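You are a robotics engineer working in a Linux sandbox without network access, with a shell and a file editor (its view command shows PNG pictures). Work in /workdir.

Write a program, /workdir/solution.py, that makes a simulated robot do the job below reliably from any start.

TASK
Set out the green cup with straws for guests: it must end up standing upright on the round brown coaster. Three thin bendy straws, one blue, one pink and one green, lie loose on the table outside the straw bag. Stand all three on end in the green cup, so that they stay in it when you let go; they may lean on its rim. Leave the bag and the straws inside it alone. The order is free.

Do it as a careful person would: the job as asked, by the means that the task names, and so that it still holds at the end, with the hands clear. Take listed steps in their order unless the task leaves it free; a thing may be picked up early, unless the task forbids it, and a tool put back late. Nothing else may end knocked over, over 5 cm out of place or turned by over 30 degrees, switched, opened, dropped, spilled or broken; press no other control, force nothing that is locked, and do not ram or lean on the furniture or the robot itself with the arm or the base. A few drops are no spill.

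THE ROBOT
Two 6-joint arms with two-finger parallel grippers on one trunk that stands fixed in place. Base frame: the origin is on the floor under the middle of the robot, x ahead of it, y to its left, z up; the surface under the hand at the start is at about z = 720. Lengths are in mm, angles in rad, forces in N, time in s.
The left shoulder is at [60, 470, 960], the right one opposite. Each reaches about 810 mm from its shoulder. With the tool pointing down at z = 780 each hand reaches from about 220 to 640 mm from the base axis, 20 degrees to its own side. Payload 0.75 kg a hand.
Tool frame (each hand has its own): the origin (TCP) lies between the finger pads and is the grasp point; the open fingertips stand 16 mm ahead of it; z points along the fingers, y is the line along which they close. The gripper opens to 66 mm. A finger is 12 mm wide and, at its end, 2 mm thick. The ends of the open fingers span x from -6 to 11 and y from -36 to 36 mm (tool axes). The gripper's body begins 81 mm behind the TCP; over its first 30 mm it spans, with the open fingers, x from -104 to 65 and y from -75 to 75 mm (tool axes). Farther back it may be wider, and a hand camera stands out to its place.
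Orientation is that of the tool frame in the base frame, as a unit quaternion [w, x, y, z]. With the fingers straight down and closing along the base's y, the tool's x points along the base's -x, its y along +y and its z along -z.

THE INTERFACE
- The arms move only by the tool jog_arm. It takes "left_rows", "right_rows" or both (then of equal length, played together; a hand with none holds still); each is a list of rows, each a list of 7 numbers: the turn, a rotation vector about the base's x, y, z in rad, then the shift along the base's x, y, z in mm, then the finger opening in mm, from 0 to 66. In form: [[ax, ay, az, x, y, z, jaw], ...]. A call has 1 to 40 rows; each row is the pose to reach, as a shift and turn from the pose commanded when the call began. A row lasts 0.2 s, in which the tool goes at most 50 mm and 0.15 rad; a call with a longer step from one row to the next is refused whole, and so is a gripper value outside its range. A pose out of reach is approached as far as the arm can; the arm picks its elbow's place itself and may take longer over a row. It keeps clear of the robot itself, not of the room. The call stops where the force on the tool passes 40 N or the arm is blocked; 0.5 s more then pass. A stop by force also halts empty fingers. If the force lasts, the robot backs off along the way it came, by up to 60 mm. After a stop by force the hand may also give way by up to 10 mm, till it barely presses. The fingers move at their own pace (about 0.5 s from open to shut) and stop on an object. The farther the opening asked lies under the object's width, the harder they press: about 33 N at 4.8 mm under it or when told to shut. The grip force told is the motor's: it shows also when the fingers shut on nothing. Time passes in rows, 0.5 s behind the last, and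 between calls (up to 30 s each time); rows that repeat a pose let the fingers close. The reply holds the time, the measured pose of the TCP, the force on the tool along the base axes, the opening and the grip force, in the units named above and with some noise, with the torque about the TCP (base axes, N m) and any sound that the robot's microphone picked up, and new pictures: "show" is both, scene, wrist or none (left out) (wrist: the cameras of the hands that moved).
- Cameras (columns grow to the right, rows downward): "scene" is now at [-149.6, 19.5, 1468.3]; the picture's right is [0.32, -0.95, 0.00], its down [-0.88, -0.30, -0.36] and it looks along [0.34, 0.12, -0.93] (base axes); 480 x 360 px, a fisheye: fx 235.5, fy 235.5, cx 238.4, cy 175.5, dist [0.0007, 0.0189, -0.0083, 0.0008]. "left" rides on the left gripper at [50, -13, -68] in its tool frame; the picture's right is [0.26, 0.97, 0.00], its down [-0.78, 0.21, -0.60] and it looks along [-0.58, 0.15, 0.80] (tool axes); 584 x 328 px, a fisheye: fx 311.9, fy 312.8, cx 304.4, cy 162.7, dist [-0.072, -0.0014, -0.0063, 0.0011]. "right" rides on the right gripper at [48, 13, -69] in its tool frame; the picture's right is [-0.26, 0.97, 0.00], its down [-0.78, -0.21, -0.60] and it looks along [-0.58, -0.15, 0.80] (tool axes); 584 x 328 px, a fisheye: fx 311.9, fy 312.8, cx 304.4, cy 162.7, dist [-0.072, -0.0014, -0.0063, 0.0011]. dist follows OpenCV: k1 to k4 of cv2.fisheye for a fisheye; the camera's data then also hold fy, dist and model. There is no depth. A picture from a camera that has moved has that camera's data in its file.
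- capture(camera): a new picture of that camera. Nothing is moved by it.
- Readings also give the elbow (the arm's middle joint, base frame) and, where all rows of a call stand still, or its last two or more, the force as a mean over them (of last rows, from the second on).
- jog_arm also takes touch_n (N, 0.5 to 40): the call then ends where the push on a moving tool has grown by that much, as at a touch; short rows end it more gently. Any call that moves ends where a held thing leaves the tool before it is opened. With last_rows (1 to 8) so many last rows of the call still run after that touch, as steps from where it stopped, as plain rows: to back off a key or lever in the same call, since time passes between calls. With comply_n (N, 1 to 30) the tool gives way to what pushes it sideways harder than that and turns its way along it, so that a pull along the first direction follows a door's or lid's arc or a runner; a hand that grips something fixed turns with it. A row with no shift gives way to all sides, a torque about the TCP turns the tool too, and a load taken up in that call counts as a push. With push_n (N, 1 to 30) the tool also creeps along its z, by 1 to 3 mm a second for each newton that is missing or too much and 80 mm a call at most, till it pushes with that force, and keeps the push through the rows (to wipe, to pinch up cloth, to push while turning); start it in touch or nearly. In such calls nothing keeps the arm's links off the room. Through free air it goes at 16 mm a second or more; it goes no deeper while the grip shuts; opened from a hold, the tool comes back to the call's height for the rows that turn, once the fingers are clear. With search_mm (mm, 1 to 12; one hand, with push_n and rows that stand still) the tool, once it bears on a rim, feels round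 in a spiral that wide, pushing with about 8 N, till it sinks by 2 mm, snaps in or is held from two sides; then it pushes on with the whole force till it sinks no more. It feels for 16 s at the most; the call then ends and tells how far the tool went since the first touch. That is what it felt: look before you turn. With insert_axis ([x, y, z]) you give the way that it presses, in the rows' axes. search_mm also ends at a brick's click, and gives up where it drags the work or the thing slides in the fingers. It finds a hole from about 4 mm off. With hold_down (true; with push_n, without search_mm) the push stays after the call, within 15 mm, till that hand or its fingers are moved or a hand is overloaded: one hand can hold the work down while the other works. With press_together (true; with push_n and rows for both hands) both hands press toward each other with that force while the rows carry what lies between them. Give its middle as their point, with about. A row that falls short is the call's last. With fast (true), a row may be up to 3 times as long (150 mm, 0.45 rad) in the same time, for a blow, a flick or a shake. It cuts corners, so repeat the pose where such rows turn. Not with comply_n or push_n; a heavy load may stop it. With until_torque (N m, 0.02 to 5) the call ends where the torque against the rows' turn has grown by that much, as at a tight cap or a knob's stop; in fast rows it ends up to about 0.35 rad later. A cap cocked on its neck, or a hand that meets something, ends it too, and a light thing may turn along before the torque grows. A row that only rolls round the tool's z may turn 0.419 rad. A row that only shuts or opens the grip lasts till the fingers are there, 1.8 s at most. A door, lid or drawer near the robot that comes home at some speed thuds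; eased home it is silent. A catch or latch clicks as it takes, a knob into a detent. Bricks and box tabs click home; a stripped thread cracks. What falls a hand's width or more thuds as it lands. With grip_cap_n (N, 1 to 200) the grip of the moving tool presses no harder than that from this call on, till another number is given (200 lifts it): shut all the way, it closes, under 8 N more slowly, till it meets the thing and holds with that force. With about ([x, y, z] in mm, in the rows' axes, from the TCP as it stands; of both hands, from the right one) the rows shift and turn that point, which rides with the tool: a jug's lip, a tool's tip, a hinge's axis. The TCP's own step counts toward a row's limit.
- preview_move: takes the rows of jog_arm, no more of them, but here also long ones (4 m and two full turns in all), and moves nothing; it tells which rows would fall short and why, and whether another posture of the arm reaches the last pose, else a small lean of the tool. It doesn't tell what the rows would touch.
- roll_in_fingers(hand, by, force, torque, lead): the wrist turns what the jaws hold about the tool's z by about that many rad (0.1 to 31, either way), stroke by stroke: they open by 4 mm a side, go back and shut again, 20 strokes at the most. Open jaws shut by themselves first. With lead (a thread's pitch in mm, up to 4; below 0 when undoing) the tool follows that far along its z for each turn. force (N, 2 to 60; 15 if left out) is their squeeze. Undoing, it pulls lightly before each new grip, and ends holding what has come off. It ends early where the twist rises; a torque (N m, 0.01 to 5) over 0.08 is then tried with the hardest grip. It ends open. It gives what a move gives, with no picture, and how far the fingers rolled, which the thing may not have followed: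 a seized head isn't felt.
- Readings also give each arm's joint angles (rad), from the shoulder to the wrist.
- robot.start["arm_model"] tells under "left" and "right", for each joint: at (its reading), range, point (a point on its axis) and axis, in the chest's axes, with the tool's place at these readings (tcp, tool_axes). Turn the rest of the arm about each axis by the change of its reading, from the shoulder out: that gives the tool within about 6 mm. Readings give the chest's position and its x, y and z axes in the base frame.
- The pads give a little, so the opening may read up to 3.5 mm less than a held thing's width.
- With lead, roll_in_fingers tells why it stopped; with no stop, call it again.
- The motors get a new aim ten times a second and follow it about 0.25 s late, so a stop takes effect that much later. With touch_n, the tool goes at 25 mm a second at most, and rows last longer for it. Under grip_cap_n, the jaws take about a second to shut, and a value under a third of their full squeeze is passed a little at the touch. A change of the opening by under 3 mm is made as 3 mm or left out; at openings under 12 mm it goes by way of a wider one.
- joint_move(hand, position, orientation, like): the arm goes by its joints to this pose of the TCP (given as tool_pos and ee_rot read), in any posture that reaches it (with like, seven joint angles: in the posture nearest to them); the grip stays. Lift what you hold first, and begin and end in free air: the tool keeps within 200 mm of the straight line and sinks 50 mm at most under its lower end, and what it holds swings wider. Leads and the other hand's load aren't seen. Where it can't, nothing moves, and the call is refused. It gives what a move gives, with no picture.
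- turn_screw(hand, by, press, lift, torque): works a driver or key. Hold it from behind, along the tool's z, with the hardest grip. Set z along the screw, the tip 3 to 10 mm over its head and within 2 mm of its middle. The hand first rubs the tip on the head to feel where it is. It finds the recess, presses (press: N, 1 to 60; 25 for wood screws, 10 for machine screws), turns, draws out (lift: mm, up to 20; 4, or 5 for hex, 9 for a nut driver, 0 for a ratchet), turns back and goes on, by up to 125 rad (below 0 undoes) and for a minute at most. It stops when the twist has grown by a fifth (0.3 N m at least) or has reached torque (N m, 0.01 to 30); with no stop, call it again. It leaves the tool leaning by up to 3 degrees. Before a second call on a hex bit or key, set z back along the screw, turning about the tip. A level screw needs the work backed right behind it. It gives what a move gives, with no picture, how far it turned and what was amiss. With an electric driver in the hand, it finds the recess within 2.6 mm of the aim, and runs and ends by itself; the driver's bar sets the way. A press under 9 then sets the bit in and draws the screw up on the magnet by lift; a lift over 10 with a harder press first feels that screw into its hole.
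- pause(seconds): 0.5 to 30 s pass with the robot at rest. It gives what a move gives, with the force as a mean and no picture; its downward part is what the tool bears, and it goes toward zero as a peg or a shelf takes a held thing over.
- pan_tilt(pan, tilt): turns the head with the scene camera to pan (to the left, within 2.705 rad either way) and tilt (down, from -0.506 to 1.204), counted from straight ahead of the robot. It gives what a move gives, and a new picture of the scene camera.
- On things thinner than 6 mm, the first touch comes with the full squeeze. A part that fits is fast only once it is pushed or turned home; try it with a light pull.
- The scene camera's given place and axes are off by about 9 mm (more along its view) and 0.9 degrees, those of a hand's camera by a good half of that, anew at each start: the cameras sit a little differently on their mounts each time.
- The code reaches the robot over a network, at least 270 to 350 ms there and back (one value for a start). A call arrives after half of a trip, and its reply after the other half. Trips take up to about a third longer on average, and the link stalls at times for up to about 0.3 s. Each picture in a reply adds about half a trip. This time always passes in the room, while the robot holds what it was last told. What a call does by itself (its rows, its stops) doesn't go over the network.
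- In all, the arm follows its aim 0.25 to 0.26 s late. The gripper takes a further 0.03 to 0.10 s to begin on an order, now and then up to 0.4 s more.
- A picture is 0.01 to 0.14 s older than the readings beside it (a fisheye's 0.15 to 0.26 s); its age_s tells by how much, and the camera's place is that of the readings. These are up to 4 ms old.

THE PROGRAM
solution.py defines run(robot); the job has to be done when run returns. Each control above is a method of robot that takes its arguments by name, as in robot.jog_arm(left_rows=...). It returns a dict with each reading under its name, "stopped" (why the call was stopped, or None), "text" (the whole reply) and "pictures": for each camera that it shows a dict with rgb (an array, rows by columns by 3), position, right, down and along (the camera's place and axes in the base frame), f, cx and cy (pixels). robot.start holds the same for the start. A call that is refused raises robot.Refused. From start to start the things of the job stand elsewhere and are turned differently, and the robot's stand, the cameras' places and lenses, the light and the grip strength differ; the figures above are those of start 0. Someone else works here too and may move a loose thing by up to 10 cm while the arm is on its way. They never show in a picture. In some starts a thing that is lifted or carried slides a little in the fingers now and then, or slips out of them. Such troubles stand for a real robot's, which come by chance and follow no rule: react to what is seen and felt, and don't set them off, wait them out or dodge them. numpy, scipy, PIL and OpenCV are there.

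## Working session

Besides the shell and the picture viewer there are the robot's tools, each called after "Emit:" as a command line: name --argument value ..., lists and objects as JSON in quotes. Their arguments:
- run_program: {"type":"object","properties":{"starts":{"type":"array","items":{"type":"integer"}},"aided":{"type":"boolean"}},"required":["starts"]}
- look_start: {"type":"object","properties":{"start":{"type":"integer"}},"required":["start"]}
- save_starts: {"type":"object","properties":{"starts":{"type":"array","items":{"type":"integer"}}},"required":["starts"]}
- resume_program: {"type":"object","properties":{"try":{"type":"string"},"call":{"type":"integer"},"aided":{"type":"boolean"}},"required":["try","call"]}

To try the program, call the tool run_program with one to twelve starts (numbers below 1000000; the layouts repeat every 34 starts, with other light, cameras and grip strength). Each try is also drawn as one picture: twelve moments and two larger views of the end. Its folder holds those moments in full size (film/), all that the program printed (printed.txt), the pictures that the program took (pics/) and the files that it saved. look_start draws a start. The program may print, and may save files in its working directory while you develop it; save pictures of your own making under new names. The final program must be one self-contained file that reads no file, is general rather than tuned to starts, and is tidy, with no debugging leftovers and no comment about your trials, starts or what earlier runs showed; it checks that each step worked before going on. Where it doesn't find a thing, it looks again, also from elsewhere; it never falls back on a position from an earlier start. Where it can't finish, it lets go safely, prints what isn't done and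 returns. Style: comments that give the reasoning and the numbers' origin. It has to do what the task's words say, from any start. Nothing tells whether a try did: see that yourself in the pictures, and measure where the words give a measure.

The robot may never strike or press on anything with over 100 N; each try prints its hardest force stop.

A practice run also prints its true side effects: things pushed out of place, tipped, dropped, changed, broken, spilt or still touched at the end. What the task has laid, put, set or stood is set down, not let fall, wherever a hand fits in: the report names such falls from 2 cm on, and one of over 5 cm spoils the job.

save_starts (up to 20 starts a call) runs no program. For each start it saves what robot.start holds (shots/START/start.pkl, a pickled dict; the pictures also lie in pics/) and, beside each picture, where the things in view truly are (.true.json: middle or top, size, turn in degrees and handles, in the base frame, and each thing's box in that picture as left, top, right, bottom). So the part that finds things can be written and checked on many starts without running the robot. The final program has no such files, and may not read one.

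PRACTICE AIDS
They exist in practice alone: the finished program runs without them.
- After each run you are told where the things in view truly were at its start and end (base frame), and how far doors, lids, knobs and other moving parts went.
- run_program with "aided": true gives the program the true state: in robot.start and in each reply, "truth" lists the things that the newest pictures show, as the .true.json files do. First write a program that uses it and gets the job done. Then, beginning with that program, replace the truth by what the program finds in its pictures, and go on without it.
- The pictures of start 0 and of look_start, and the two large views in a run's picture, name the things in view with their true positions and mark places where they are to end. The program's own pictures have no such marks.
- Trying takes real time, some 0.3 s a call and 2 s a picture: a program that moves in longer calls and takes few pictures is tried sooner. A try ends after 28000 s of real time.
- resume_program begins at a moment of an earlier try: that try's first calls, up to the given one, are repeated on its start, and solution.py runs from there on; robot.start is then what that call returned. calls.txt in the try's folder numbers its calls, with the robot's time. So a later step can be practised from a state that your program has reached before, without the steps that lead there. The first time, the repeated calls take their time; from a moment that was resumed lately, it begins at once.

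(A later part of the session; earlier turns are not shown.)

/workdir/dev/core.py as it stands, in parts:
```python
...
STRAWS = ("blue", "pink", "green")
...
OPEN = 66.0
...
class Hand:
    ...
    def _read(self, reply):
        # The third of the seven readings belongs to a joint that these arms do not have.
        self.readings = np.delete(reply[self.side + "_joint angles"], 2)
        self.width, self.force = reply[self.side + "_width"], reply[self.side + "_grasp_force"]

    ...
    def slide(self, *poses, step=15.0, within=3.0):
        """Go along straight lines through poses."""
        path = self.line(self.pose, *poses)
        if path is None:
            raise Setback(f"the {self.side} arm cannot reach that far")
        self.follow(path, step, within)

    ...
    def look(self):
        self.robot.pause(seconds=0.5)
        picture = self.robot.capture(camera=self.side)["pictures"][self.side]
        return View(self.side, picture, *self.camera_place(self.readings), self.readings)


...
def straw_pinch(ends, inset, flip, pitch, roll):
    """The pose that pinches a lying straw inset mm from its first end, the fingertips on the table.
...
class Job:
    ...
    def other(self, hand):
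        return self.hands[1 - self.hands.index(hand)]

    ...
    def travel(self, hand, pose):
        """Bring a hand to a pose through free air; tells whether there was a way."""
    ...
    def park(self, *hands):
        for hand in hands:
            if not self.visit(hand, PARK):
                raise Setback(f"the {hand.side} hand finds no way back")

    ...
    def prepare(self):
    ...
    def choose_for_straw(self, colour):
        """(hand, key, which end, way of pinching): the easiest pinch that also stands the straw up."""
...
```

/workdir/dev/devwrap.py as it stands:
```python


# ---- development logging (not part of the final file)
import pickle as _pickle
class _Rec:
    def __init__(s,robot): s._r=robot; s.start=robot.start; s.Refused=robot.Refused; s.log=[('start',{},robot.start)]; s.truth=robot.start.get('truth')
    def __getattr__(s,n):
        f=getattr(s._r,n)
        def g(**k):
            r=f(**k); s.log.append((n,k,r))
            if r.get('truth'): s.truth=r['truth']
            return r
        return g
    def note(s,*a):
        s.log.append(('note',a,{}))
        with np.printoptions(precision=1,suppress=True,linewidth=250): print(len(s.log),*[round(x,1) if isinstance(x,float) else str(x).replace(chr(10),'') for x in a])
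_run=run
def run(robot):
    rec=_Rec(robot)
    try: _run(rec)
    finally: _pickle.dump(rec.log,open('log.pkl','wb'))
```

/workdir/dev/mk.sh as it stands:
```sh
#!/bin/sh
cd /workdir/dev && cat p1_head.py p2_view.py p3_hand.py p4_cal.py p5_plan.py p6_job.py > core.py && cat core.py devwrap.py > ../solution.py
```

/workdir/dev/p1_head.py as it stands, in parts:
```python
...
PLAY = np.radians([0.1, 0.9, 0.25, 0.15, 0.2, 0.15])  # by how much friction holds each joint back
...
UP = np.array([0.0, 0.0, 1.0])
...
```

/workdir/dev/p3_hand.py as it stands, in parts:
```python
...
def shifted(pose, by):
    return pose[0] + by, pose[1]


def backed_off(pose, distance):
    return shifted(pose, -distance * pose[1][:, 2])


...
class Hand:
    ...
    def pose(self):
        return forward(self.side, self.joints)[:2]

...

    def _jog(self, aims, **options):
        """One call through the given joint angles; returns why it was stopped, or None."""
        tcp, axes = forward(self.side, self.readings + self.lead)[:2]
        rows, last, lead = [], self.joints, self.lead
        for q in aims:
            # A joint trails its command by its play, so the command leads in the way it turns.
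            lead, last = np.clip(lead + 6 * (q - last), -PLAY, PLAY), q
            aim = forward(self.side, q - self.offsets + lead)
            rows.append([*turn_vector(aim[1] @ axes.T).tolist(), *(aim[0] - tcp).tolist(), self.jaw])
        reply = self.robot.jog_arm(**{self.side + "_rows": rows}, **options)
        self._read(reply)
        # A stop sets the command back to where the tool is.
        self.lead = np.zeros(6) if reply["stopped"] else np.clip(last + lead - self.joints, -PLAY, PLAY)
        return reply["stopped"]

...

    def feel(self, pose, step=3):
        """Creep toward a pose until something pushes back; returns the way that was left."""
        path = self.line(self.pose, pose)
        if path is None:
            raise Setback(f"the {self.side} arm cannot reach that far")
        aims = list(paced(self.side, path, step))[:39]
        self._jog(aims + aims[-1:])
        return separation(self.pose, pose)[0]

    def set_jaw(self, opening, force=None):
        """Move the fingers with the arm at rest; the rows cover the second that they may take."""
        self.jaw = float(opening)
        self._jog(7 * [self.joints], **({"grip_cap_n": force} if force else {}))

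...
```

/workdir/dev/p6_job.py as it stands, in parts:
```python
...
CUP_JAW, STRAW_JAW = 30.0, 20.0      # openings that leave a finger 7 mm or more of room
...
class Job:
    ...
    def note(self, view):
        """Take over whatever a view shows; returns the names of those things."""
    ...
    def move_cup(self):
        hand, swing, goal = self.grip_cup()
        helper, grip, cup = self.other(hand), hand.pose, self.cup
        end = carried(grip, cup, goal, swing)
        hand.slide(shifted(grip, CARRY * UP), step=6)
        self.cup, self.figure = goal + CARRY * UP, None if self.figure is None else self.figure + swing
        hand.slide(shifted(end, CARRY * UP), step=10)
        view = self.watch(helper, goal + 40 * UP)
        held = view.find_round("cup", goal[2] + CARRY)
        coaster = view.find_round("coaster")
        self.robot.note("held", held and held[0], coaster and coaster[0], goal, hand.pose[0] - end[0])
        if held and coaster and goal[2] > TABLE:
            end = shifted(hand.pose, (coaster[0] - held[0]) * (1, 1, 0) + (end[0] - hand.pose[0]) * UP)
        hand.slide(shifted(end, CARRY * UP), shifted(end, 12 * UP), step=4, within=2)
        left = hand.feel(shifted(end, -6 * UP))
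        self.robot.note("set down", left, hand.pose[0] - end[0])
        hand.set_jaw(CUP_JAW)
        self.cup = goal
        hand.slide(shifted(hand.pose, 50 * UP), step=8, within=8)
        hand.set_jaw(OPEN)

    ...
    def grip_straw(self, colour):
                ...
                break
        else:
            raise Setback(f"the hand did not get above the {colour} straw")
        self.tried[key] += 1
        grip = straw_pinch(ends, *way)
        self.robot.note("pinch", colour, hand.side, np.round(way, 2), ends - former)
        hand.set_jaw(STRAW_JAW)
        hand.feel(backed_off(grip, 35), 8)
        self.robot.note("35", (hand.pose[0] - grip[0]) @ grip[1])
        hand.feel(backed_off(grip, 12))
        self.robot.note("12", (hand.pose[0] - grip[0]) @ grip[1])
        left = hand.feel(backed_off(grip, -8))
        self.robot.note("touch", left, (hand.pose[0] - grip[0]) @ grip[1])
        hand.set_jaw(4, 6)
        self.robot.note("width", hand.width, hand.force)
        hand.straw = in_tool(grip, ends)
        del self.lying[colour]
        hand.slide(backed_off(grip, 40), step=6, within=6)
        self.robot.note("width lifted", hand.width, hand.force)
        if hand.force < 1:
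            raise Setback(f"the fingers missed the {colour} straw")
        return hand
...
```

```bash
cd /workdir/dev && python - <<'EOF'
s=open('p3_hand.py').read()
s=s.replace('''        self.lead = np.zeros(6) if reply["stopped"] else np.clip(last + lead - self.joints, -PLAY, PLAY)
''','''        self.lead = np.zeros(6) if reply["stopped"] else last + lead - self.joints
        if not pressing:
            self.lead = np.clip(self.lead, -PLAY, PLAY)
''').replace("def _jog(self, aims, **options):","def _jog(self, aims, pressing=False, **options):").replace("def feel(self, pose, step=3):","def feel(self, pose, step=3, pressing=False):").replace("self._jog(aims + aims[-1:])","self._jog(aims + aims[-1:], pressing)")
open('p3_hand.py','w').write(s)
s=open('p6_job.py').read()
s=s.replace("hand.feel(backed_off(grip, -8))","hand.feel(backed_off(grip, -6), pressing=True)\n        hand.set_jaw(STRAW_JAW)\n        self.robot.note('eased', (hand.pose[0] - grip[0]) @ grip[1])").replace("hand.set_jaw(4, 6)","hand.set_jaw(4, 16)").replace("hand.feel(shifted(end, -6 * UP))","hand.feel(shifted(end, -6 * UP), pressing=True)")
s=s.replace('''        self.robot.note("35", (hand.pose[0] - grip[0]) @ grip[1])\n''','').replace('''        self.robot.note("12", (hand.pose[0] - grip[0]) @ grip[1])\n''','')
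open('p6_job.py','w').write(s)
EOF
./mk.sh
```

```text
(no output)
```

Emit:
run_program --starts '[6,2]'

```text
start 6: the program ran to its end; ended at 316 s after 135 calls; force stops 0; side effects: spare straw broken; spare straw broken; spare straw broken; picture: runs/007_start6/film.png
truly, at the start (base frame, mm): green straw cup middle [609.0, 166.0, 772.0], turned -102.0 degrees; coaster middle [492.0, -28.0, 723.0], turned -47.0 degrees; short bendy straw middle [365.0, 156.0, 723.0], turned -72.0 degrees; short bendy straw middle [321.0, -25.0, 723.0], turned -4.0 degrees; short bendy straw middle [294.0, -190.0, 723.0], turned -90.0 degrees; near loop of the green cup middle [574.0, 206.0, 793.0], turned to 0.0 degrees (shut 0.0, open 160.0); tumbler middle [544.0, -300.0, 766.0], turned -90.0 degrees; tumbler middle [654.0, -290.0, 766.0], turned -90.0 degrees; straw bag middle [704.0, 332.0, 731.0]
truly, at the end (base frame, mm): green straw cup middle [497.0, -34.0, 778.0], turned -97.0 degrees; coaster middle [492.0, -28.0, 723.0], turned -47.0 degrees; short bendy straw middle [366.0, 155.0, 722.0], turned -73.0 degrees; green cup top [489.0, -35.0, 730.0], turned -97.0 degrees; short bendy straw middle [321.0, -24.0, 722.0], turned -3.0 degrees; short bendy straw middle [295.0, -190.0, 722.0], turned -91.0 degrees; teaspoon middle [524.0, -420.0, 727.0], turned -10.0 degrees; tumbler middle [544.0, -300.0, 766.0], turned -90.0 degrees; water jug middle [644.0, -550.0, 825.0], turned -110.0 degrees; sponge middle [514.0, -670.0, 736.0]
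truly, parts that move: near loop of the green cup turns from 0 (shut) to 160 (open) degrees: 0 at the start, 0 to 0.2 on the way, 0.1 at the end; far loop of the green cup turns from 0 (shut) to 160 (open) degrees: 0 at the start, 0 to 0.5 on the way, 0.5 at the end
63 at rim [-2.6  2.   1.9]
73 held [493.4 -19.4 750. ] [491.4 -25.7 720. ] [484.1 -27.2 726. ] [ 2.1 -0.2 24.5]
78 set down 5.4 [ 2.1 -0.5 -1.1]
88 pinch blue left [25.  1.  0.  0.] [[ 1.3 -3.9  0. ] [ 1.8 -3.7  0. ]]
94 eased [-2.2 -0.5 -1.5]
95 touch 8.0 [-2.2 -0.5 -1.5]
97 width 4.3 0.4
99 width lifted 4.2 0.0
the fingers missed the blue straw
110 pinch pink right [50.  1.  0.  0.] [[-0.4  3.6  0. ] [-0.4  3.5  0. ]]
116 eased [ 0.4  2.4 -0.6]
117 touch 6.4 [ 0.4  2.4 -0.6]
119 width 4.9 0.6
122 width lifted 4.0 0.0
the fingers missed the pink straw
129 pinch green right [25. -1.  0.  0.] [[0.4 0.3 0. ] [1.  0.3 0. ]]
135 eased [1.2 1.7 0. ]
136 touch 6.2 [1.2 1.7 0. ]
138 width 4.5 0.1
140 width lifted 4.5 0.0
the fingers missed the green straw
147 end [487.4 -34.  726. ] [489.8 -28.3 720. ]
152 end [488.8 -31.3 726. ] [491.8 -24.6 720. ]

start 2: the program ran to its end; ended at 426 s after 183 calls; force stops 0; side effects: none; picture: runs/007_start2/film.png
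truly, at the start (base frame, mm): green straw cup middle [678.0, 142.0, 772.0], turned 141.0 degrees; coaster middle [481.0, -5.0, 723.0], turned 63.0 degrees; short bendy straw middle [386.0, 235.0, 723.0], turned 69.0 degrees; green cup top [682.0, 149.0, 724.0], turned 141.0 degrees; short bendy straw middle [341.0, 38.0, 723.0], turned 50.0 degrees; short bendy straw middle [292.0, -140.0, 723.0], turned -90.0 degrees; tumbler middle [542.0, -250.0, 766.0], turned -90.0 degrees; straw bag middle [654.0, 382.0, 731.0]; tumbler middle [652.0, -240.0, 766.0], turned -90.0 degrees; teaspoon middle [522.0, -370.0, 727.0], turned -10.0 degrees
truly, at the end (base frame, mm): green straw cup middle [477.0, -17.0, 778.0], turned 145.0 degrees; coaster middle [481.0, -5.0, 723.0], turned 63.0 degrees; short bendy straw middle [499.0, -29.0, 812.0], turned 105.0 degrees; green cup top [481.0, -10.0, 730.0], turned 145.0 degrees; short bendy straw middle [493.0, -30.0, 811.0], turned 105.0 degrees; short bendy straw middle [500.0, 2.0, 810.0], turned -155.0 degrees; teaspoon middle [522.0, -370.0, 727.0], turned -10.0 degrees; sponge middle [512.0, -620.0, 736.0]; tumbler middle [542.0, -250.0, 766.0], turned -90.0 degrees; water jug middle [643.0, -500.0, 825.0], turned -110.0 degrees; lid middle [662.0, -660.0, 998.0], turned -90.0 degrees
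truly, parts that move: far loop of the green cup turns from 0 (shut) to 160 (open) degrees: 0 at the start, 0 to 0.4 on the way, 0.4 at the end
64 at rim [ 0.4 -0.4  0.1]
77 held [499.3  -3.3 750. ] [494.4  -3.8 720. ] [492.6  -3.9 726. ] [-0.1  0.2 25.6]
83 set down 7.4 [-0.2 -0.7  1.3]
93 pinch blue left [25.  1.  0.  0.] [[2.8 3.3 0. ] [2.7 3.3 0. ]]
99 eased [-0.5 -0.5 -1.8]
100 touch 7.4 [-0.5 -0.5 -1.8]
102 width 4.6 4.8
104 width lifted 4.6 4.9
112 held straw [[ -11.5    0.    12.4] [-169.3    0.    14.1]] [[  28.4   -0.    13. ] [-168.6   -0.    13. ]] ['hidden', 'table']
129 pinch pink left [50.  1.  0.  0.] [[1.5 4.2 0. ] [1.5 4.3 0. ]]
135 eased [-0.7 -2.2 -2. ]
136 touch 8.3 [-0.7 -2.2 -2. ]
138 width 4.6 5.2
141 width lifted 4.6 5.0
149 held straw [[  14.4    0.    13. ] [-144.4    0.    14.3]] [[  53.4    0.    13. ] [-143.6   -0.    13. ]] ['hidden', 'table']
165 pinch green right [25.  -1.   0.3  0. ] [[ 1.1  4.3  0. ] [-0.4  4.3  0. ]]
171 eased [1.4 1.5 1.2]
172 touch 5.1 [1.4 1.5 1.2]
174 width 5.5 5.8
177 width lifted 4.9 4.3
185 held straw [[ 18.9   0.   19. ] [204.1   0.   69.6]] [[-20.3  -0.    7.9] [170.   -0.   58.9]] ['hidden', 'thing']
198 end [483.8   0.5 726. ] [487.6   0.7 720. ]
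203 end [495.1  -5.2 726. ] [495.  -2. 720.]
```

```bash
cd /workdir/dev && cat > e3.py <<'EOF'
def run(robot):
    job = Job(robot); job.prepare()
    for mode,colour in enumerate(STRAWS):
        hand, key, order, way = job.choose_for_straw(colour)
        ends = job.lying[colour][::order]
        job.park(job.other(hand))
        job.travel(hand, backed_off(straw_pinch(ends, *way), 90)); job.note(hand.look())
        ends = min(job.lying[colour], job.lying[colour][::-1], key=lambda e: math.dist(e[0], ends[0]))
        grip = straw_pinch(ends, *way); hand.set_jaw(20,200)
        hand.feel(backed_off(grip, 35), 8); hand.feel(backed_off(grip, 12)); hand.feel(backed_off(grip, -6), pressing=True); hand.set_jaw(20)
        o=[]
        for c in (6.0,5.5,5.0,4.5,4.0,3.5,3.0,2.0):
            if mode==0: hand.set_jaw(c,200)
            if mode==1: hand.set_jaw(c+3.2,200); hand.set_jaw(c)
            if mode==2: hand.set_jaw(c,5)
            o.append(f'{c}:{hand.width}/{hand.force}')
            hand.set_jaw(14,200)
        print(mode,hand.side,*o)
        hand.set_jaw(20); hand.slide(backed_off(grip,60),within=10); hand.set_jaw(OPEN); hand.look()
EOF
cat core.py e3.py devwrap.py > ../solution.py
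```

```text
(no output)
```

Emit:
run_program --starts '[6,2,20]'

```text
start 6: the program crashed; ended at 307 s after 132 calls; force stops 0; side effects: spare straw broken; spare straw broken; picture: runs/008_start6/film.png
truly, at the start (base frame, mm): green straw cup middle [609.0, 166.0, 772.0], turned -102.0 degrees; coaster middle [492.0, -28.0, 723.0], turned -47.0 degrees; short bendy straw middle [365.0, 156.0, 723.0], turned -72.0 degrees; short bendy straw middle [321.0, -25.0, 723.0], turned -4.0 degrees; short bendy straw middle [294.0, -190.0, 723.0], turned -90.0 degrees; near loop of the green cup middle [574.0, 206.0, 793.0], turned to 0.0 degrees (shut 0.0, open 160.0); tumbler middle [544.0, -300.0, 766.0], turned -90.0 degrees; tumbler middle [654.0, -290.0, 766.0], turned -90.0 degrees; straw bag middle [704.0, 332.0, 731.0]
truly, at the end (base frame, mm): green straw cup middle [609.0, 166.0, 772.0], turned -102.0 degrees; coaster middle [492.0, -28.0, 723.0], turned -47.0 degrees; short bendy straw middle [366.0, 155.0, 722.0], turned -72.0 degrees; green cup top [601.0, 167.0, 724.0], turned -102.0 degrees; short bendy straw middle [320.0, -29.0, 722.0], turned -3.0 degrees; short bendy straw middle [294.0, -190.0, 723.0], turned -90.0 degrees; tumbler middle [544.0, -300.0, 766.0], turned -90.0 degrees; teaspoon middle [524.0, -420.0, 727.0], turned -10.0 degrees; tumbler middle [654.0, -290.0, 766.0], turned -90.0 degrees; water jug middle [644.0, -550.0, 825.0], turned -110.0 degrees; near loop of the green cup middle [574.0, 206.0, 793.0], turned to 0.0 degrees (shut 0.0, open 160.0); sponge middle [514.0, -670.0, 736.0]
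truly, parts that move: near loop of the green cup turns from 0 (shut) to 160 (open) degrees: 0 at the start, 0 to 0 on the way, 0 at the end; far loop of the green cup turns from 0 (shut) to 160 (open) degrees: 0 at the start, 0 to 0 on the way, 0 at the end
0 left 6.0:5.9/2.0 5.5:5.6/2.1 5.0:4.9/0.0 4.5:4.0/0.2 4.0:3.9/0.0 3.5:3.9/0.5 3.0:4.4/0.2 2.0:2.6/4.4
1 left 6.0:5.9/2.1 5.5:5.9/0.5 5.0:4.9/0.1 4.5:4.9/0.1 4.0:3.9/0.4 3.5:3.6/1.1 3.0:3.6/0.2 2.0:2.9/4.4
Traceback (most recent call last):
  File "solution.py", line 1192, in run
    try: _run(rec)
         ~~~~^^^^^
  File "solution.py", line 1163, in run
    hand.feel(backed_off(grip, 35), 8); hand.feel(backed_off(grip, 12)); hand.feel(backed_off(grip, -6), pressing=True); hand.set_jaw(20)
                                                                         ~~~~~~~~~^^^^^^^^^^^^^^^^^^^^^^^^^^^^^^^^^^^^^
  File "solution.py", line 489, in feel
    raise Setback(f"the {self.side} arm cannot reach that far")
<run_path>.Setback: the left arm cannot reach that far

start 2: the program crashed; ended at 278 s after 122 calls; force stops 0; side effects: spare straw broken; spare straw broken; picture: runs/008_start2/film.png
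truly, at the start (base frame, mm): green straw cup middle [678.0, 142.0, 772.0], turned 141.0 degrees; coaster middle [481.0, -5.0, 723.0], turned 63.0 degrees; short bendy straw middle [386.0, 235.0, 723.0], turned 69.0 degrees; green cup top [682.0, 149.0, 724.0], turned 141.0 degrees; short bendy straw middle [341.0, 38.0, 723.0], turned 50.0 degrees; short bendy straw middle [292.0, -140.0, 723.0], turned -90.0 degrees; tumbler middle [542.0, -250.0, 766.0], turned -90.0 degrees; straw bag middle [654.0, 382.0, 731.0]; tumbler middle [652.0, -240.0, 766.0], turned -90.0 degrees; teaspoon middle [522.0, -370.0, 727.0], turned -10.0 degrees
truly, at the end (base frame, mm): green straw cup middle [678.0, 142.0, 772.0], turned 141.0 degrees; coaster middle [481.0, -5.0, 723.0], turned 63.0 degrees; short bendy straw middle [387.0, 234.0, 722.0], turned 69.0 degrees; short bendy straw middle [343.0, 35.0, 722.0], turned 50.0 degrees; short bendy straw middle [292.0, -140.0, 723.0], turned -90.0 degrees; tumbler middle [542.0, -250.0, 766.0], turned -90.0 degrees; teaspoon middle [522.0, -370.0, 727.0], turned -10.0 degrees; sponge middle [512.0, -620.0, 736.0]; tumbler middle [652.0, -240.0, 766.0], turned -90.0 degrees; straw bag middle [654.0, 382.0, 731.0]; water jug middle [643.0, -500.0, 825.0], turned -110.0 degrees; lid middle [662.0, -660.0, 998.0], turned -90.0 degrees
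truly, parts that move: far loop of the green cup turns from 0 (shut) to 160 (open) degrees: 0 at the start, 0 to 0 on the way, 0 at the end
0 left 6.0:5.8/1.9 5.5:7.5/3.3 5.0:5.8/0.6 4.5:5.5/0.0 4.0:4.6/0.0 3.5:3.5/1.3 3.0:2.9/3.3 2.0:2.9/3.7
1 left 6.0:7.2/2.6 5.5:4.9/1.1 5.0:4.9/0.0 4.5:4.1/0.5 4.0:4.6/0.6 3.5:3.8/1.7 3.0:3.5/0.2 2.0:2.6/4.4
Traceback (most recent call last):
  File "solution.py", line 1192, in run
    try: _run(rec)
         ~~~~^^^^^
  File "solution.py", line 1157, in run
    hand, key, order, way = job.choose_for_straw(colour)
                            ~~~~~~~~~~~~~~~~~~~~^^^^^^^^
  File "solution.py", line 1072, in choose_for_straw
    raise Setback(f"no hand can take the {colour} straw")
<run_path>.Setback: no hand can take the green straw

start 20: the program crashed; ended at 279 s after 121 calls; force stops 0; side effects: spare straw broken; spare straw broken; picture: runs/008_start20/film.png
truly, at the start (base frame, mm): green straw cup middle [520.0, 122.0, 772.0], turned 15.0 degrees; coaster middle [457.0, -94.0, 723.0], turned -101.0 degrees; short bendy straw middle [308.0, 78.0, 723.0], turned 128.0 degrees; short bendy straw middle [286.0, -141.0, 723.0], turned 82.0 degrees; short bendy straw middle [261.0, -240.0, 723.0], turned -90.0 degrees; tumbler middle [511.0, -350.0, 766.0], turned -90.0 degrees; tumbler middle [621.0, -340.0, 766.0], turned -90.0 degrees; straw bag middle [654.0, 282.0, 731.0]; teaspoon middle [491.0, -470.0, 727.0], turned -10.0 degrees; tumbler middle [626.0, -440.0, 766.0], turned -90.0 degrees
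truly, at the end (base frame, mm): green straw cup middle [520.0, 122.0, 772.0], turned 15.0 degrees; coaster middle [457.0, -94.0, 723.0], turned -101.0 degrees; short bendy straw middle [311.0, 80.0, 722.0], turned 128.0 degrees; short bendy straw middle [285.0, -141.0, 722.0], turned 82.0 degrees; short bendy straw middle [261.0, -240.0, 723.0], turned -90.0 degrees; near loop of the green cup middle [500.0, 73.0, 793.0], turned to 0.0 degrees (shut 0.0, open 160.0); tumbler middle [511.0, -350.0, 766.0], turned -90.0 degrees; teaspoon middle [491.0, -470.0, 727.0], turned -10.0 degrees; water jug middle [611.0, -600.0, 825.0], turned -110.0 degrees; tumbler middle [626.0, -440.0, 766.0], turned -90.0 degrees; tumbler middle [621.0, -340.0, 766.0], turned -90.0 degrees; sponge middle [481.0, -720.0, 736.0]
truly, parts that move: near loop of the green cup turns from 0 (shut) to 160 (open) degrees: 0 at the start, 0 to 0 on the way, 0 at the end; far loop of the green cup turns from 0 (shut) to 160 (open) degrees: 0 at the start, 0 to 0 on the way, 0 at the end
0 left 6.0:7.2/0.8 5.5:5.8/1.4 5.0:4.3/0.6 4.5:4.7/0.3 4.0:4.7/0.3 3.5:3.6/1.9 3.0:3.6/2.6 2.0:2.9/3.1
1 left 6.0:6.5/0.1 5.5:6.1/0.1 5.0:4.7/1.1 4.5:5.4/1.8 4.0:4.0/0.4 3.5:4.0/2.0 3.0:3.6/2.0 2.0:2.9/4.4
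Traceback (most recent call last):
  File "solution.py", line 1192, in run
    try: _run(rec)
         ~~~~^^^^^
  File "solution.py", line 1157, in run
    hand, key, order, way = job.choose_for_straw(colour)
                            ~~~~~~~~~~~~~~~~~~~~^^^^^^^^
  File "solution.py", line 1072, in choose_for_straw
    raise Setback(f"no hand can take the {colour} straw")
<run_path>.Setback: no hand can take the green straw
```

```bash
cd /workdir/dev && cat > e3.py <<'EOF'
def run(robot):
    job = Job(robot); job.prepare(); job.insertion_plans=lambda *a:[(0,0)]
    for mode,colour in enumerate(STRAWS):
      try:
        hand, key, order, way = job.choose_for_straw(colour)
        ends = job.lying[colour][::order]
        job.park(job.other(hand))
        job.travel(hand, backed_off(straw_pinch(ends, *way), 90)); job.note(hand.look())
        ends = min(job.lying[colour], job.lying[colour][::-1], key=lambda e: math.dist(e[0], ends[0]))
        grip = straw_pinch(ends, *way); hand.set_jaw(20,200)
        hand.feel(backed_off(grip, 35), 8); hand.feel(backed_off(grip, 12)); hand.feel(backed_off(grip, -4), pressing=True); hand.set_jaw(14)
        low=hand.pose; o=[]
        for k in range(12):
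            d=[0,0,1.5]; r=robot.jog_arm(**{hand.side+'_rows':[[0,0,0,0,0,.5,14.],[0,0,0,0,0,1.,14.],[0,0,0,0,0,1.5,14.]]}); hand._read(r)
            o.append(round(hand.pose[0][2]-low[0][2],1))
            if o[-1]>.4: break
        print('lift',*o); o=[]
        seq=[[(0,2),(0,3),(0,4),(0,5),(0,6)],[(4.5,3),(4,3),(3.5,3),(3,3),(2,3)],[(5,7),(4.5,7),(4,7),(3.5,7),(3,7)]][mode]
        for c,cap in seq:
            hand.set_jaw(c,cap); a=f'{c},{cap}:{hand.width}/{hand.force}'; hand._read(robot.pause(seconds=1.5))
            o.append(a+f'>{hand.width}/{hand.force}')
            hand.set_jaw(14,200)
        print(mode,hand.side,*o)
        hand.set_jaw(20); hand.slide(backed_off(grip,60),within=10); hand.set_jaw(OPEN); hand.look()
      except Setback as e: print(e)
EOF
cat core.py e3.py devwrap.py > ../solution.py
```

```text
(no output)
```

Emit:
run_program --starts '[6,2]'

```text
start 6: the program ran to its end; ended at 371 s after 167 calls; force stops 0; side effects: spare straw broken; spare straw broken; picture: runs/009_start6/film.png
truly, at the start (base frame, mm): green straw cup middle [609.0, 166.0, 772.0], turned -102.0 degrees; coaster middle [492.0, -28.0, 723.0], turned -47.0 degrees; short bendy straw middle [365.0, 156.0, 723.0], turned -72.0 degrees; short bendy straw middle [321.0, -25.0, 723.0], turned -4.0 degrees; short bendy straw middle [294.0, -190.0, 723.0], turned -90.0 degrees; near loop of the green cup middle [574.0, 206.0, 793.0], turned to 0.0 degrees (shut 0.0, open 160.0); tumbler middle [544.0, -300.0, 766.0], turned -90.0 degrees; tumbler middle [654.0, -290.0, 766.0], turned -90.0 degrees; straw bag middle [704.0, 332.0, 731.0]
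truly, at the end (base frame, mm): green straw cup middle [609.0, 166.0, 772.0], turned -102.0 degrees; coaster middle [492.0, -28.0, 723.0], turned -47.0 degrees; short bendy straw middle [364.0, 155.0, 722.0], turned -72.0 degrees; green cup top [601.0, 167.0, 724.0], turned -102.0 degrees; short bendy straw middle [322.0, -26.0, 722.0], turned -3.0 degrees; short bendy straw middle [298.0, -189.0, 723.0], turned -90.0 degrees; tumbler middle [544.0, -300.0, 766.0], turned -90.0 degrees; tumbler middle [654.0, -290.0, 766.0], turned -90.0 degrees; teaspoon middle [524.0, -420.0, 727.0], turned -10.0 degrees
truly, parts that move: near loop of the green cup turns from 0 (shut) to 160 (open) degrees: 0 at the start, 0 to 0 on the way, 0 at the end; far loop of the green cup turns from 0 (shut) to 160 (open) degrees: 0 at the start, 0 to 0 on the way, 0 at the end
lift -0.5 -0.5 -0.5 -0.5 0.3 0.3 0.3 -0.2 0.8
0 left 0,2:5.5/2.2>5.5/2.0 0,3:2.9/3.7>2.9/3.6 0,4:2.5/5.8>2.5/5.3 0,5:0.0/25.9>0.0/25.4 0,6:0.0/18.9>0.0/19.4
lift 0.0 0.0 0.8
1 right 4.5,3:3.9/0.9>3.9/0.8 4,3:3.6/0.2>3.6/0.9 3.5,3:6.2/2.6>6.1/1.8 3,3:3.1/2.9>3.1/2.5 2,3:2.7/3.9>2.7/3.6
lift 0.0 0.0 0.0 -0.4 -0.4 -0.4 -0.0 0.4 0.0 0.0 1.7
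2 right 5,7:5.5/1.0>5.5/1.4 4.5,7:4.0/0.2>4.0/0.0 4,7:4.0/0.1>4.0/0.0 3.5,7:4.0/0.0>4.0/0.0 3,7:4.0/0.2>4.0/0.1

start 2: the program ran to its end; ended at 350 s after 157 calls; force stops 0; side effects: spare straw broken; spare straw broken; spare straw broken; picture: runs/009_start2/film.png
truly, at the start (base frame, mm): green straw cup middle [678.0, 142.0, 772.0], turned 141.0 degrees; coaster middle [481.0, -5.0, 723.0], turned 63.0 degrees; short bendy straw middle [386.0, 235.0, 723.0], turned 69.0 degrees; green cup top [682.0, 149.0, 724.0], turned 141.0 degrees; short bendy straw middle [341.0, 38.0, 723.0], turned 50.0 degrees; short bendy straw middle [292.0, -140.0, 723.0], turned -90.0 degrees; tumbler middle [542.0, -250.0, 766.0], turned -90.0 degrees; straw bag middle [654.0, 382.0, 731.0]; tumbler middle [652.0, -240.0, 766.0], turned -90.0 degrees; teaspoon middle [522.0, -370.0, 727.0], turned -10.0 degrees
truly, at the end (base frame, mm): green straw cup middle [678.0, 142.0, 772.0], turned 141.0 degrees; coaster middle [481.0, -5.0, 723.0], turned 63.0 degrees; short bendy straw middle [390.0, 233.0, 722.0], turned 69.0 degrees; short bendy straw middle [345.0, 33.0, 722.0], turned 51.0 degrees; short bendy straw middle [288.0, -140.0, 722.0], turned -90.0 degrees; tumbler middle [542.0, -250.0, 766.0], turned -90.0 degrees; teaspoon middle [522.0, -370.0, 727.0], turned -10.0 degrees; tumbler middle [652.0, -240.0, 766.0], turned -90.0 degrees; tumbler middle [657.0, -340.0, 766.0], turned -90.0 degrees
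truly, parts that move: far loop of the green cup turns from 0 (shut) to 160 (open) degrees: 0 at the start, 0 to 0 on the way, 0 at the end
lift 0.0 -0.2 -0.2 -0.2 -0.2 -0.2 0.7
0 left 0,2:2.9/4.1>2.9/4.5 0,3:2.9/4.5>2.9/4.8 0,4:0.0/19.0>0.0/18.5 0,5:0.0/19.4>0.0/18.8 0,6:0.0/6.7>0.0/6.2
lift 0.5
1 left 4.5,3:5.5/4.8>5.2/4.8 4,3:4.6/5.4>4.6/5.1 3.5,3:5.8/2.3>5.8/3.0 3,3:5.5/1.8>5.5/2.2 2,3:2.3/13.7>2.3/13.5
lift 0.3 0.3 0.3 0.3 0.3 0.3 1.0
2 right 5,7:5.8/0.1>5.8/0.1 4.5,7:5.5/0.0>5.5/0.0 4,7:3.5/1.7>3.5/1.0 3.5,7:3.2/0.7>3.2/0.3 3,7:4.3/0.0>4.3/0.0
```

```bash
cd /workdir/dev && cat > e3.py <<'EOF'
def state(robot,mid):
    T=robot.capture(camera='scene')['truth']; T=T['things'] if isinstance(T,dict) else T
    T=[t for t in T if t['name']=='short bendy straw']
    if not T: return None
    t=min(T,key=lambda t:math.dist(t['centre'][:2],mid[:2]))
    return t if math.dist(t['centre'][:2],mid[:2])<40 else None
def run(robot):
    job = Job(robot); job.prepare(); job.insertion_plans=lambda *a:[(0,0)]
    h=job.hands[0]
    for cap in (200,3):
        o=[]
        for a,c in ((14,5),(14,5),(14,5),(8.2,5),(8.2,5),(8.2,5),(7.2,4),(7.2,4),(5.5,5),(5,4.5)):
            h.set_jaw(14,200)
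            if a<14: h.set_jaw(a)
            w=h.width; h.set_jaw(c,cap); o.append(f'{a}({w})>{c}:{h.width}/{h.force}')
        print('air',cap,*o)
    h.set_jaw(OPEN,200)
    for mode,colour in enumerate(STRAWS):
      try:
        hand, key, order, way = job.choose_for_straw(colour)
        ends = job.lying[colour][::order]
        job.park(job.other(hand))
        job.travel(hand, backed_off(straw_pinch(ends, *way), 90)); job.note(hand.look())
        ends = min(job.lying[colour], job.lying[colour][::-1], key=lambda e: math.dist(e[0], ends[0]))
        grip = straw_pinch(ends, *way); hand.set_jaw(20,200)
        hand.feel(backed_off(grip, 35), 8); hand.feel(backed_off(grip, 12)); hand.feel(backed_off(grip, -3), pressing=True); hand.set_jaw(14)
        robot.jog_arm(**{hand.side+'_rows':[[0,0,0,0,0,z,14.] for z in (1,2,3,4)]}); o=[]
        s0=state(robot,ends.mean(0))
        if mode==0: print(s0)
        for c in (6,5.6,5.6,5.2,5.2,4.8,4.8,4.4,4.4,4,4,3.6,3.6,3.2):
            if mode==0: hand.set_jaw(c,3)
            if mode==1: hand.set_jaw(c+3.1,200); hand.set_jaw(c,3)
            if mode==2: hand.set_jaw(c+3.1,200); hand.set_jaw(c)
            s=state(robot,ends.mean(0))
            o.append(f'{c}:{hand.width}/{hand.force}')
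            hand.set_jaw(14,200)
            s=state(robot,ends.mean(0))
            if s and s['centre'][2]<722.6: o.append('CRUSHED'); break
        print(mode,hand.side,*o)
        if mode==0: print(s)
        hand.set_jaw(20); hand.slide(backed_off(grip,60),within=10); hand.set_jaw(OPEN); hand.look()
      except Setback as e: print(e)
EOF
cat core.py e3.py devwrap.py > ../solution.py
```

```text
(no output)
```

Emit:
run_program --starts '[6,2]' --aided true

```text
start 6: the program ran to its end; ended at 440 s after 208 calls; force stops 0; side effects: spare straw broken; spare straw broken; spare straw broken; picture: runs/010_start6/film.png
truly, at the start (base frame, mm): green straw cup middle [609.0, 166.0, 772.0], turned -102.0 degrees; coaster middle [492.0, -28.0, 723.0], turned -47.0 degrees; short bendy straw middle [365.0, 156.0, 723.0], turned -72.0 degrees; short bendy straw middle [321.0, -25.0, 723.0], turned -4.0 degrees; short bendy straw middle [294.0, -190.0, 723.0], turned -90.0 degrees; near loop of the green cup middle [574.0, 206.0, 793.0], turned to 0.0 degrees (shut 0.0, open 160.0); tumbler middle [544.0, -300.0, 766.0], turned -90.0 degrees; tumbler middle [654.0, -290.0, 766.0], turned -90.0 degrees; straw bag middle [704.0, 332.0, 731.0]
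truly, at the end (base frame, mm): green straw cup middle [609.0, 166.0, 772.0], turned -102.0 degrees; coaster middle [494.0, -118.0, 723.0], turned -48.0 degrees; short bendy straw middle [366.0, 157.0, 722.0], turned -72.0 degrees; green cup top [601.0, 167.0, 724.0], turned -102.0 degrees; short bendy straw middle [322.0, -23.0, 722.0], turned -4.0 degrees; short bendy straw middle [293.0, -189.0, 722.0], turned -90.0 degrees; tumbler middle [544.0, -300.0, 766.0], turned -90.0 degrees; tumbler middle [654.0, -290.0, 766.0], turned -90.0 degrees; teaspoon middle [524.0, -420.0, 727.0], turned -10.0 degrees
truly, parts that move: near loop of the green cup turns from 0 (shut) to 160 (open) degrees: 0 at the start, 0 to 0 on the way, 0 at the end; far loop of the green cup turns from 0 (shut) to 160 (open) degrees: 0 at the start, 0 to 0 on the way, 0 at the end
air 200 14(14.0)>5:4.2/0.1 14(14.0)>5:4.2/0.1 14(14.0)>5:4.3/0.1 8.2(8.5)>5:4.9/0.0 8.2(7.9)>5:4.7/0.1 8.2(7.5)>5:4.8/0.1 7.2(7.7)>4:3.2/0.0 7.2(6.6)>4:4.4/0.2 5.5(4.8)>5:4.8/0.1 5(5.7)>4.5:5.7/0.0
air 3 14(13.7)>5:5.5/0.0 14(14.6)>5:4.9/0.0 14(14.0)>5:3.9/0.0 8.2(7.7)>5:6.0/0.1 8.2(8.1)>5:4.9/0.0 8.2(7.9)>5:6.0/0.0 7.2(8.1)>4:4.9/0.1 7.2(7.9)>4:3.2/0.0 5.5(6.4)>5:6.4/0.1 5(4.7)>4.5:4.7/0.3
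{'name': 'short bendy straw', 'centre': [365.0, 156.0, 723.0], 'size': [197.0, 6.0, 6.0], 'yaw': -72.0, 'tilt': 0, 'foot_top_z': [721.0, 726.0]}
0 left 6:5.7/1.5 5.6:5.5/0.0 CRUSHED
{'name': 'short bendy straw', 'centre': [366.0, 157.0, 722.0], 'size': [197.0, 6.0, 6.0], 'yaw': -72.0, 'tilt': 0, 'foot_top_z': [719.0, 725.0]}
1 right 6:6.8/0.1 5.6:5.9/0.7 5.6:6.2/0.1 5.2:4.9/0.4 5.2:4.9/0.0 CRUSHED
2 right 6:6.2/0.9 5.6:5.9/1.5 5.6:5.9/0.0 CRUSHED

start 2: the program ran to its end; ended at 471 s after 232 calls; force stops 0; side effects: spare straw broken; spare straw broken; spare straw broken; picture: runs/010_start2/film.png
truly, at the start (base frame, mm): green straw cup middle [678.0, 142.0, 772.0], turned 141.0 degrees; coaster middle [481.0, -5.0, 723.0], turned 63.0 degrees; short bendy straw middle [386.0, 235.0, 723.0], turned 69.0 degrees; green cup top [682.0, 149.0, 724.0], turned 141.0 degrees; short bendy straw middle [341.0, 38.0, 723.0], turned 50.0 degrees; short bendy straw middle [292.0, -140.0, 723.0], turned -90.0 degrees; tumbler middle [542.0, -250.0, 766.0], turned -90.0 degrees; straw bag middle [654.0, 382.0, 731.0]; tumbler middle [652.0, -240.0, 766.0], turned -90.0 degrees; teaspoon middle [522.0, -370.0, 727.0], turned -10.0 degrees
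truly, at the end (base frame, mm): green straw cup middle [678.0, 142.0, 772.0], turned 141.0 degrees; coaster middle [481.0, -5.0, 723.0], turned 63.0 degrees; short bendy straw middle [386.0, 236.0, 722.0], turned 68.0 degrees; short bendy straw middle [343.0, 35.0, 722.0], turned 50.0 degrees; short bendy straw middle [291.0, -139.0, 722.0], turned -90.0 degrees; tumbler middle [542.0, -250.0, 766.0], turned -90.0 degrees; teaspoon middle [522.0, -370.0, 727.0], turned -10.0 degrees; tumbler middle [652.0, -240.0, 766.0], turned -90.0 degrees; tumbler middle [657.0, -340.0, 766.0], turned -90.0 degrees; water jug middle [643.0, -500.0, 825.0], turned -110.0 degrees
truly, parts that move: far loop of the green cup turns from 0 (shut) to 160 (open) degrees: 0 at the start, 0 to 0 on the way, 0 at the end
air 200 14(13.6)>5:5.2/0.1 14(14.2)>5:4.3/0.1 14(14.5)>5:4.9/0.1 8.2(7.8)>5:5.2/0.0 8.2(8.7)>5:5.2/0.1 8.2(8.4)>5:4.6/0.0 7.2(7.0)>4:4.1/0.0 7.2(6.1)>4:4.3/0.1 5.5(4.9)>5:4.9/0.1 5(5.8)>4.5:5.8/0.0
air 3 14(13.6)>5:5.5/0.0 14(14.5)>5:4.9/0.1 14(13.9)>5:3.8/0.1 8.2(7.8)>5:4.9/0.0 8.2(7.8)>5:6.1/0.1 8.2(8.1)>5:6.1/0.0 7.2(8.1)>4:4.1/0.0 7.2(8.1)>4:4.3/0.1 5.5(4.6)>5:4.6/0.0 5(5.5)>4.5:5.5/0.1
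{'name': 'short bendy straw', 'centre': [386.0, 235.0, 723.0], 'size': [197.0, 6.0, 6.0], 'yaw': 69.0, 'tilt': 0, 'foot_top_z': [721.0, 726.0]}
0 left 6:6.7/0.7 5.6:5.8/0.3 5.6:5.8/0.7 5.2:5.5/0.4 5.2:6.4/0.4 4.8:5.5/0.1 CRUSHED
{'name': 'short bendy straw', 'centre': [386.0, 236.0, 722.0], 'size': [197.0, 6.0, 6.0], 'yaw': 68.0, 'tilt': 0, 'foot_top_z': [719.0, 725.0]}
1 left 6:6.1/0.1 5.6:5.5/0.1 5.6:5.5/0.3 5.2:5.5/0.3 5.2:6.1/0.5 4.8:5.2/1.0 4.8:5.2/1.0 4.4:4.6/3.0 CRUSHED
2 right 6:5.8/0.0 CRUSHED
```

```bash
cd /workdir/dev && cat > e4.py <<'EOF'
def run(robot):
    sg=1
    for cap,starts in ((200,(8,12,18,24,30,36,42,48,54,60,66)),(16,(8,10,12,14,16,18,20,23,26,30,34,40,50)),(7,(8,10,12,14,16,18,20,23,26,30,40)),(3,(8,9,10,11,12,14,16,18,20,24,30)),(1,(8,10,12,16,20,30))):
        o=[]
        for a in starts:
            robot.jog_arm(left_rows=[[0,0,0,0,0,0,a]]*2,right_rows=[[0,0,0,0,0,0,a]]*2,grip_cap_n=200); sg=-sg
            t=robot.pause(seconds=.5)['t']
            r=robot.jog_arm(left_rows=[[0,0,0,0,0,5*sg,5]],right_rows=[[0,0,0,0,0,5*sg,5]],grip_cap_n=cap); p=robot.pause(seconds=.5); p2=robot.pause(seconds=1.5)
            o.append(f"{a}:[{r['t']-t:.1f}]{r['left_width']}/{r['left_grasp_force']:.0f},{r['right_width']}>{p['left_width']}>{p2['left_width']}")
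        print(cap,*o)
EOF
cat e4.py > ../solution.py
```

```text
(no output)
```

Emit:
run_program --starts '[6]' --aided true

```text
start 6: the program ran to its end; ended at 419 s after 260 calls; force stops 0; side effects: none; picture: runs/011_start6/film.png
truly, at the start (base frame, mm): green straw cup middle [609.0, 166.0, 772.0], turned -102.0 degrees; coaster middle [492.0, -28.0, 723.0], turned -47.0 degrees; short bendy straw middle [365.0, 156.0, 723.0], turned -72.0 degrees; short bendy straw middle [321.0, -25.0, 723.0], turned -4.0 degrees; short bendy straw middle [294.0, -190.0, 723.0], turned -90.0 degrees; near loop of the green cup middle [574.0, 206.0, 793.0], turned to 0.0 degrees (shut 0.0, open 160.0); tumbler middle [544.0, -300.0, 766.0], turned -90.0 degrees; tumbler middle [654.0, -290.0, 766.0], turned -90.0 degrees; straw bag middle [704.0, 332.0, 731.0]
truly, at the end (base frame, mm): green straw cup middle [609.0, 166.0, 772.0], turned -102.0 degrees; coaster middle [492.0, -28.0, 723.0], turned -47.0 degrees; short bendy straw middle [365.0, 156.0, 723.0], turned -72.0 degrees; green cup top [601.0, 167.0, 724.0], turned -102.0 degrees; short bendy straw middle [321.0, -25.0, 723.0], turned -4.0 degrees; short bendy straw middle [294.0, -190.0, 723.0], turned -90.0 degrees; near loop of the green cup middle [574.0, 206.0, 793.0], turned to 0.0 degrees (shut 0.0, open 160.0); tumbler middle [544.0, -300.0, 766.0], turned -90.0 degrees; tumbler middle [654.0, -290.0, 766.0], turned -90.0 degrees; straw bag middle [704.0, 332.0, 731.0]
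truly, parts that move: near loop of the green cup turns from 0 (shut) to 160 (open) degrees: 0 at the start, 0 to 0 on the way, 0 at the end
200 8:[1.6]4.9/0,4.9>4.9>4.9 12:[1.5]5.9/0,5.9>5.9>5.9 18:[1.5]5.6/0,5.5>5.6>5.6 24:[1.5]5.1/0,4.9>5.1>5.1 30:[1.6]4.3/0,4.2>4.3>4.3 36:[1.2]4.5/0,4.2>4.5>4.5 42:[1.6]4.9/0,4.3>4.9>4.9 48:[1.5]6.1/0,4.9>6.1>6.1 54:[1.5]4.4/0,5.6>4.4>4.4 60:[1.5]4.5/0,5.3>4.5>4.5 66:[1.5]4.5/0,5.2>4.5>4.5
16 8:[1.6]8.2/0,5.5>5.3>5.3 10:[1.5]4.5/0,6.1>4.5>4.5 12:[1.6]10.1/0,5.7>11.1>6.1 14:[1.6]5.6/0,8.7>5.6>5.6 16:[1.6]10.0/0,10.1>8.5>4.4 18:[1.1]4.5/0,4.3>4.5>4.5 20:[1.6]5.1/0,5.2>5.1>5.1 23:[1.1]8.7/0,8.7>10.1>4.5 26:[2.0]11.6/0,10.1>5.6>5.6 30:[1.1]9.8/0,10.7>9.1>6.2 34:[1.5]5.5/0,10.4>4.7>4.7 40:[1.7]9.9/0,10.5>9.2>5.2 50:[1.5]25.2/0,20.2>4.5>4.5
7 8:[1.6]4.8/0,6.8>4.8>4.8 10:[1.6]4.5/0,4.5>4.5>4.5 12:[1.5]4.3/0,4.4>4.3>4.3 14:[1.6]4.7/0,7.3>4.7>4.7 16:[1.6]7.4/0,5.9>4.7>4.7 18:[1.2]7.5/0,0.0>4.4>4.4 20:[1.5]5.3/0,4.0>5.3>5.3 23:[1.5]4.5/0,6.2>4.5>4.5 26:[1.0]15.6/0,16.2>5.2>5.2 30:[1.6]12.3/0,13.7>4.4>4.4 40:[1.3]27.4/0,28.5>2.2>5.9
3 8:[1.5]4.9/0,5.1>4.9>4.9 9:[1.6]4.3/0,5.7>4.3>4.3 10:[1.6]4.5/0,4.5>4.5>4.5 11:[1.6]5.1/0,5.1>5.1>5.1 12:[1.6]4.8/0,5.6>4.8>4.8 14:[1.6]4.7/0,5.5>4.7>4.7 16:[1.2]5.7/0,5.7>5.9>5.9 18:[1.6]5.5/0,6.0>5.5>5.5 20:[1.6]4.5/0,4.2>4.5>4.5 24:[1.6]7.0/0,6.2>6.0>6.0 30:[1.6]14.0/0,14.3>6.1>6.1
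1 8:[1.5]4.5/0,5.5>4.5>4.5 10:[1.6]5.9/0,4.8>5.9>5.9 12:[1.6]6.0/0,0.0>5.5>5.5 16:[1.0]0.0/0,0.0>6.0>4.9 20:[1.5]4.2/0,0.0>4.2>4.2 30:[1.5]14.0/0,14.0>5.5>5.5
```

```bash
cd /workdir/dev && cat > e4.py <<'EOF'
def run(robot):
    sg=1
    def jaw(a,dz=0,n=1,**k): return robot.jog_arm(left_rows=[[0,0,0,0,0,dz,a]]*n,right_rows=[[0,0,0,0,0,dz,a]]*n,**k)
    for a in (20,14,10,6,3,0,5,9,13):
        jaw(a,n=4); jaw(a,n=2,show='wrist'); robot.note('static',a)
    for cap,a,b,n in ((200,9.5,5.5,14),(200,30,5.5,8),(16,10,5.5,10),(3,10,5.5,8),(3,12,0,6),(200,34,30,6)):
        for k in range(n):
            jaw(40,grip_cap_n=200); jaw(a); sg=-sg
            jaw(b,dz=3*sg,grip_cap_n=cap,show='wrist'); robot.capture(camera='left'); robot.pause(seconds=1.); robot.log.append(('mark',(cap,a,b),{}))
EOF
cat e4.py devwrap.py > ../solution.py; sed -i '1i import numpy as np' ../solution.py
```

```text
(no output)
```

Emit:
run_program --starts '[6]' --aided true

```text
start 6: the program ran to its end; ended at 380 s after 278 calls; force stops 0; side effects: none; picture: runs/012_start6/film.png
truly, at the start (base frame, mm): green straw cup middle [609.0, 166.0, 772.0], turned -102.0 degrees; coaster middle [492.0, -28.0, 723.0], turned -47.0 degrees; short bendy straw middle [365.0, 156.0, 723.0], turned -72.0 degrees; short bendy straw middle [321.0, -25.0, 723.0], turned -4.0 degrees; short bendy straw middle [294.0, -190.0, 723.0], turned -90.0 degrees; near loop of the green cup middle [574.0, 206.0, 793.0], turned to 0.0 degrees (shut 0.0, open 160.0); tumbler middle [544.0, -300.0, 766.0], turned -90.0 degrees; tumbler middle [654.0, -290.0, 766.0], turned -90.0 degrees; straw bag middle [704.0, 332.0, 731.0]
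truly, at the end (base frame, mm): green straw cup middle [609.0, 166.0, 772.0], turned -102.0 degrees; coaster middle [492.0, -28.0, 723.0], turned -47.0 degrees; short bendy straw middle [365.0, 156.0, 723.0], turned -72.0 degrees; short bendy straw middle [321.0, -25.0, 723.0], turned -4.0 degrees; short bendy straw middle [294.0, -190.0, 723.0], turned -90.0 degrees; near loop of the green cup middle [574.0, 206.0, 793.0], turned to 0.0 degrees (shut 0.0, open 160.0); tumbler middle [544.0, -300.0, 766.0], turned -90.0 degrees; tumbler middle [654.0, -290.0, 766.0], turned -90.0 degrees; straw bag middle [704.0, 332.0, 731.0]
truly, parts that move: near loop of the green cup turns from 0 (shut) to 160 (open) degrees: 0 at the start, 0 to 0 on the way, 0 at the end
4 static 20
7 static 14
10 static 10
13 static 6
16 static 3
19 static 0
22 static 5
25 static 9
28 static 13
```

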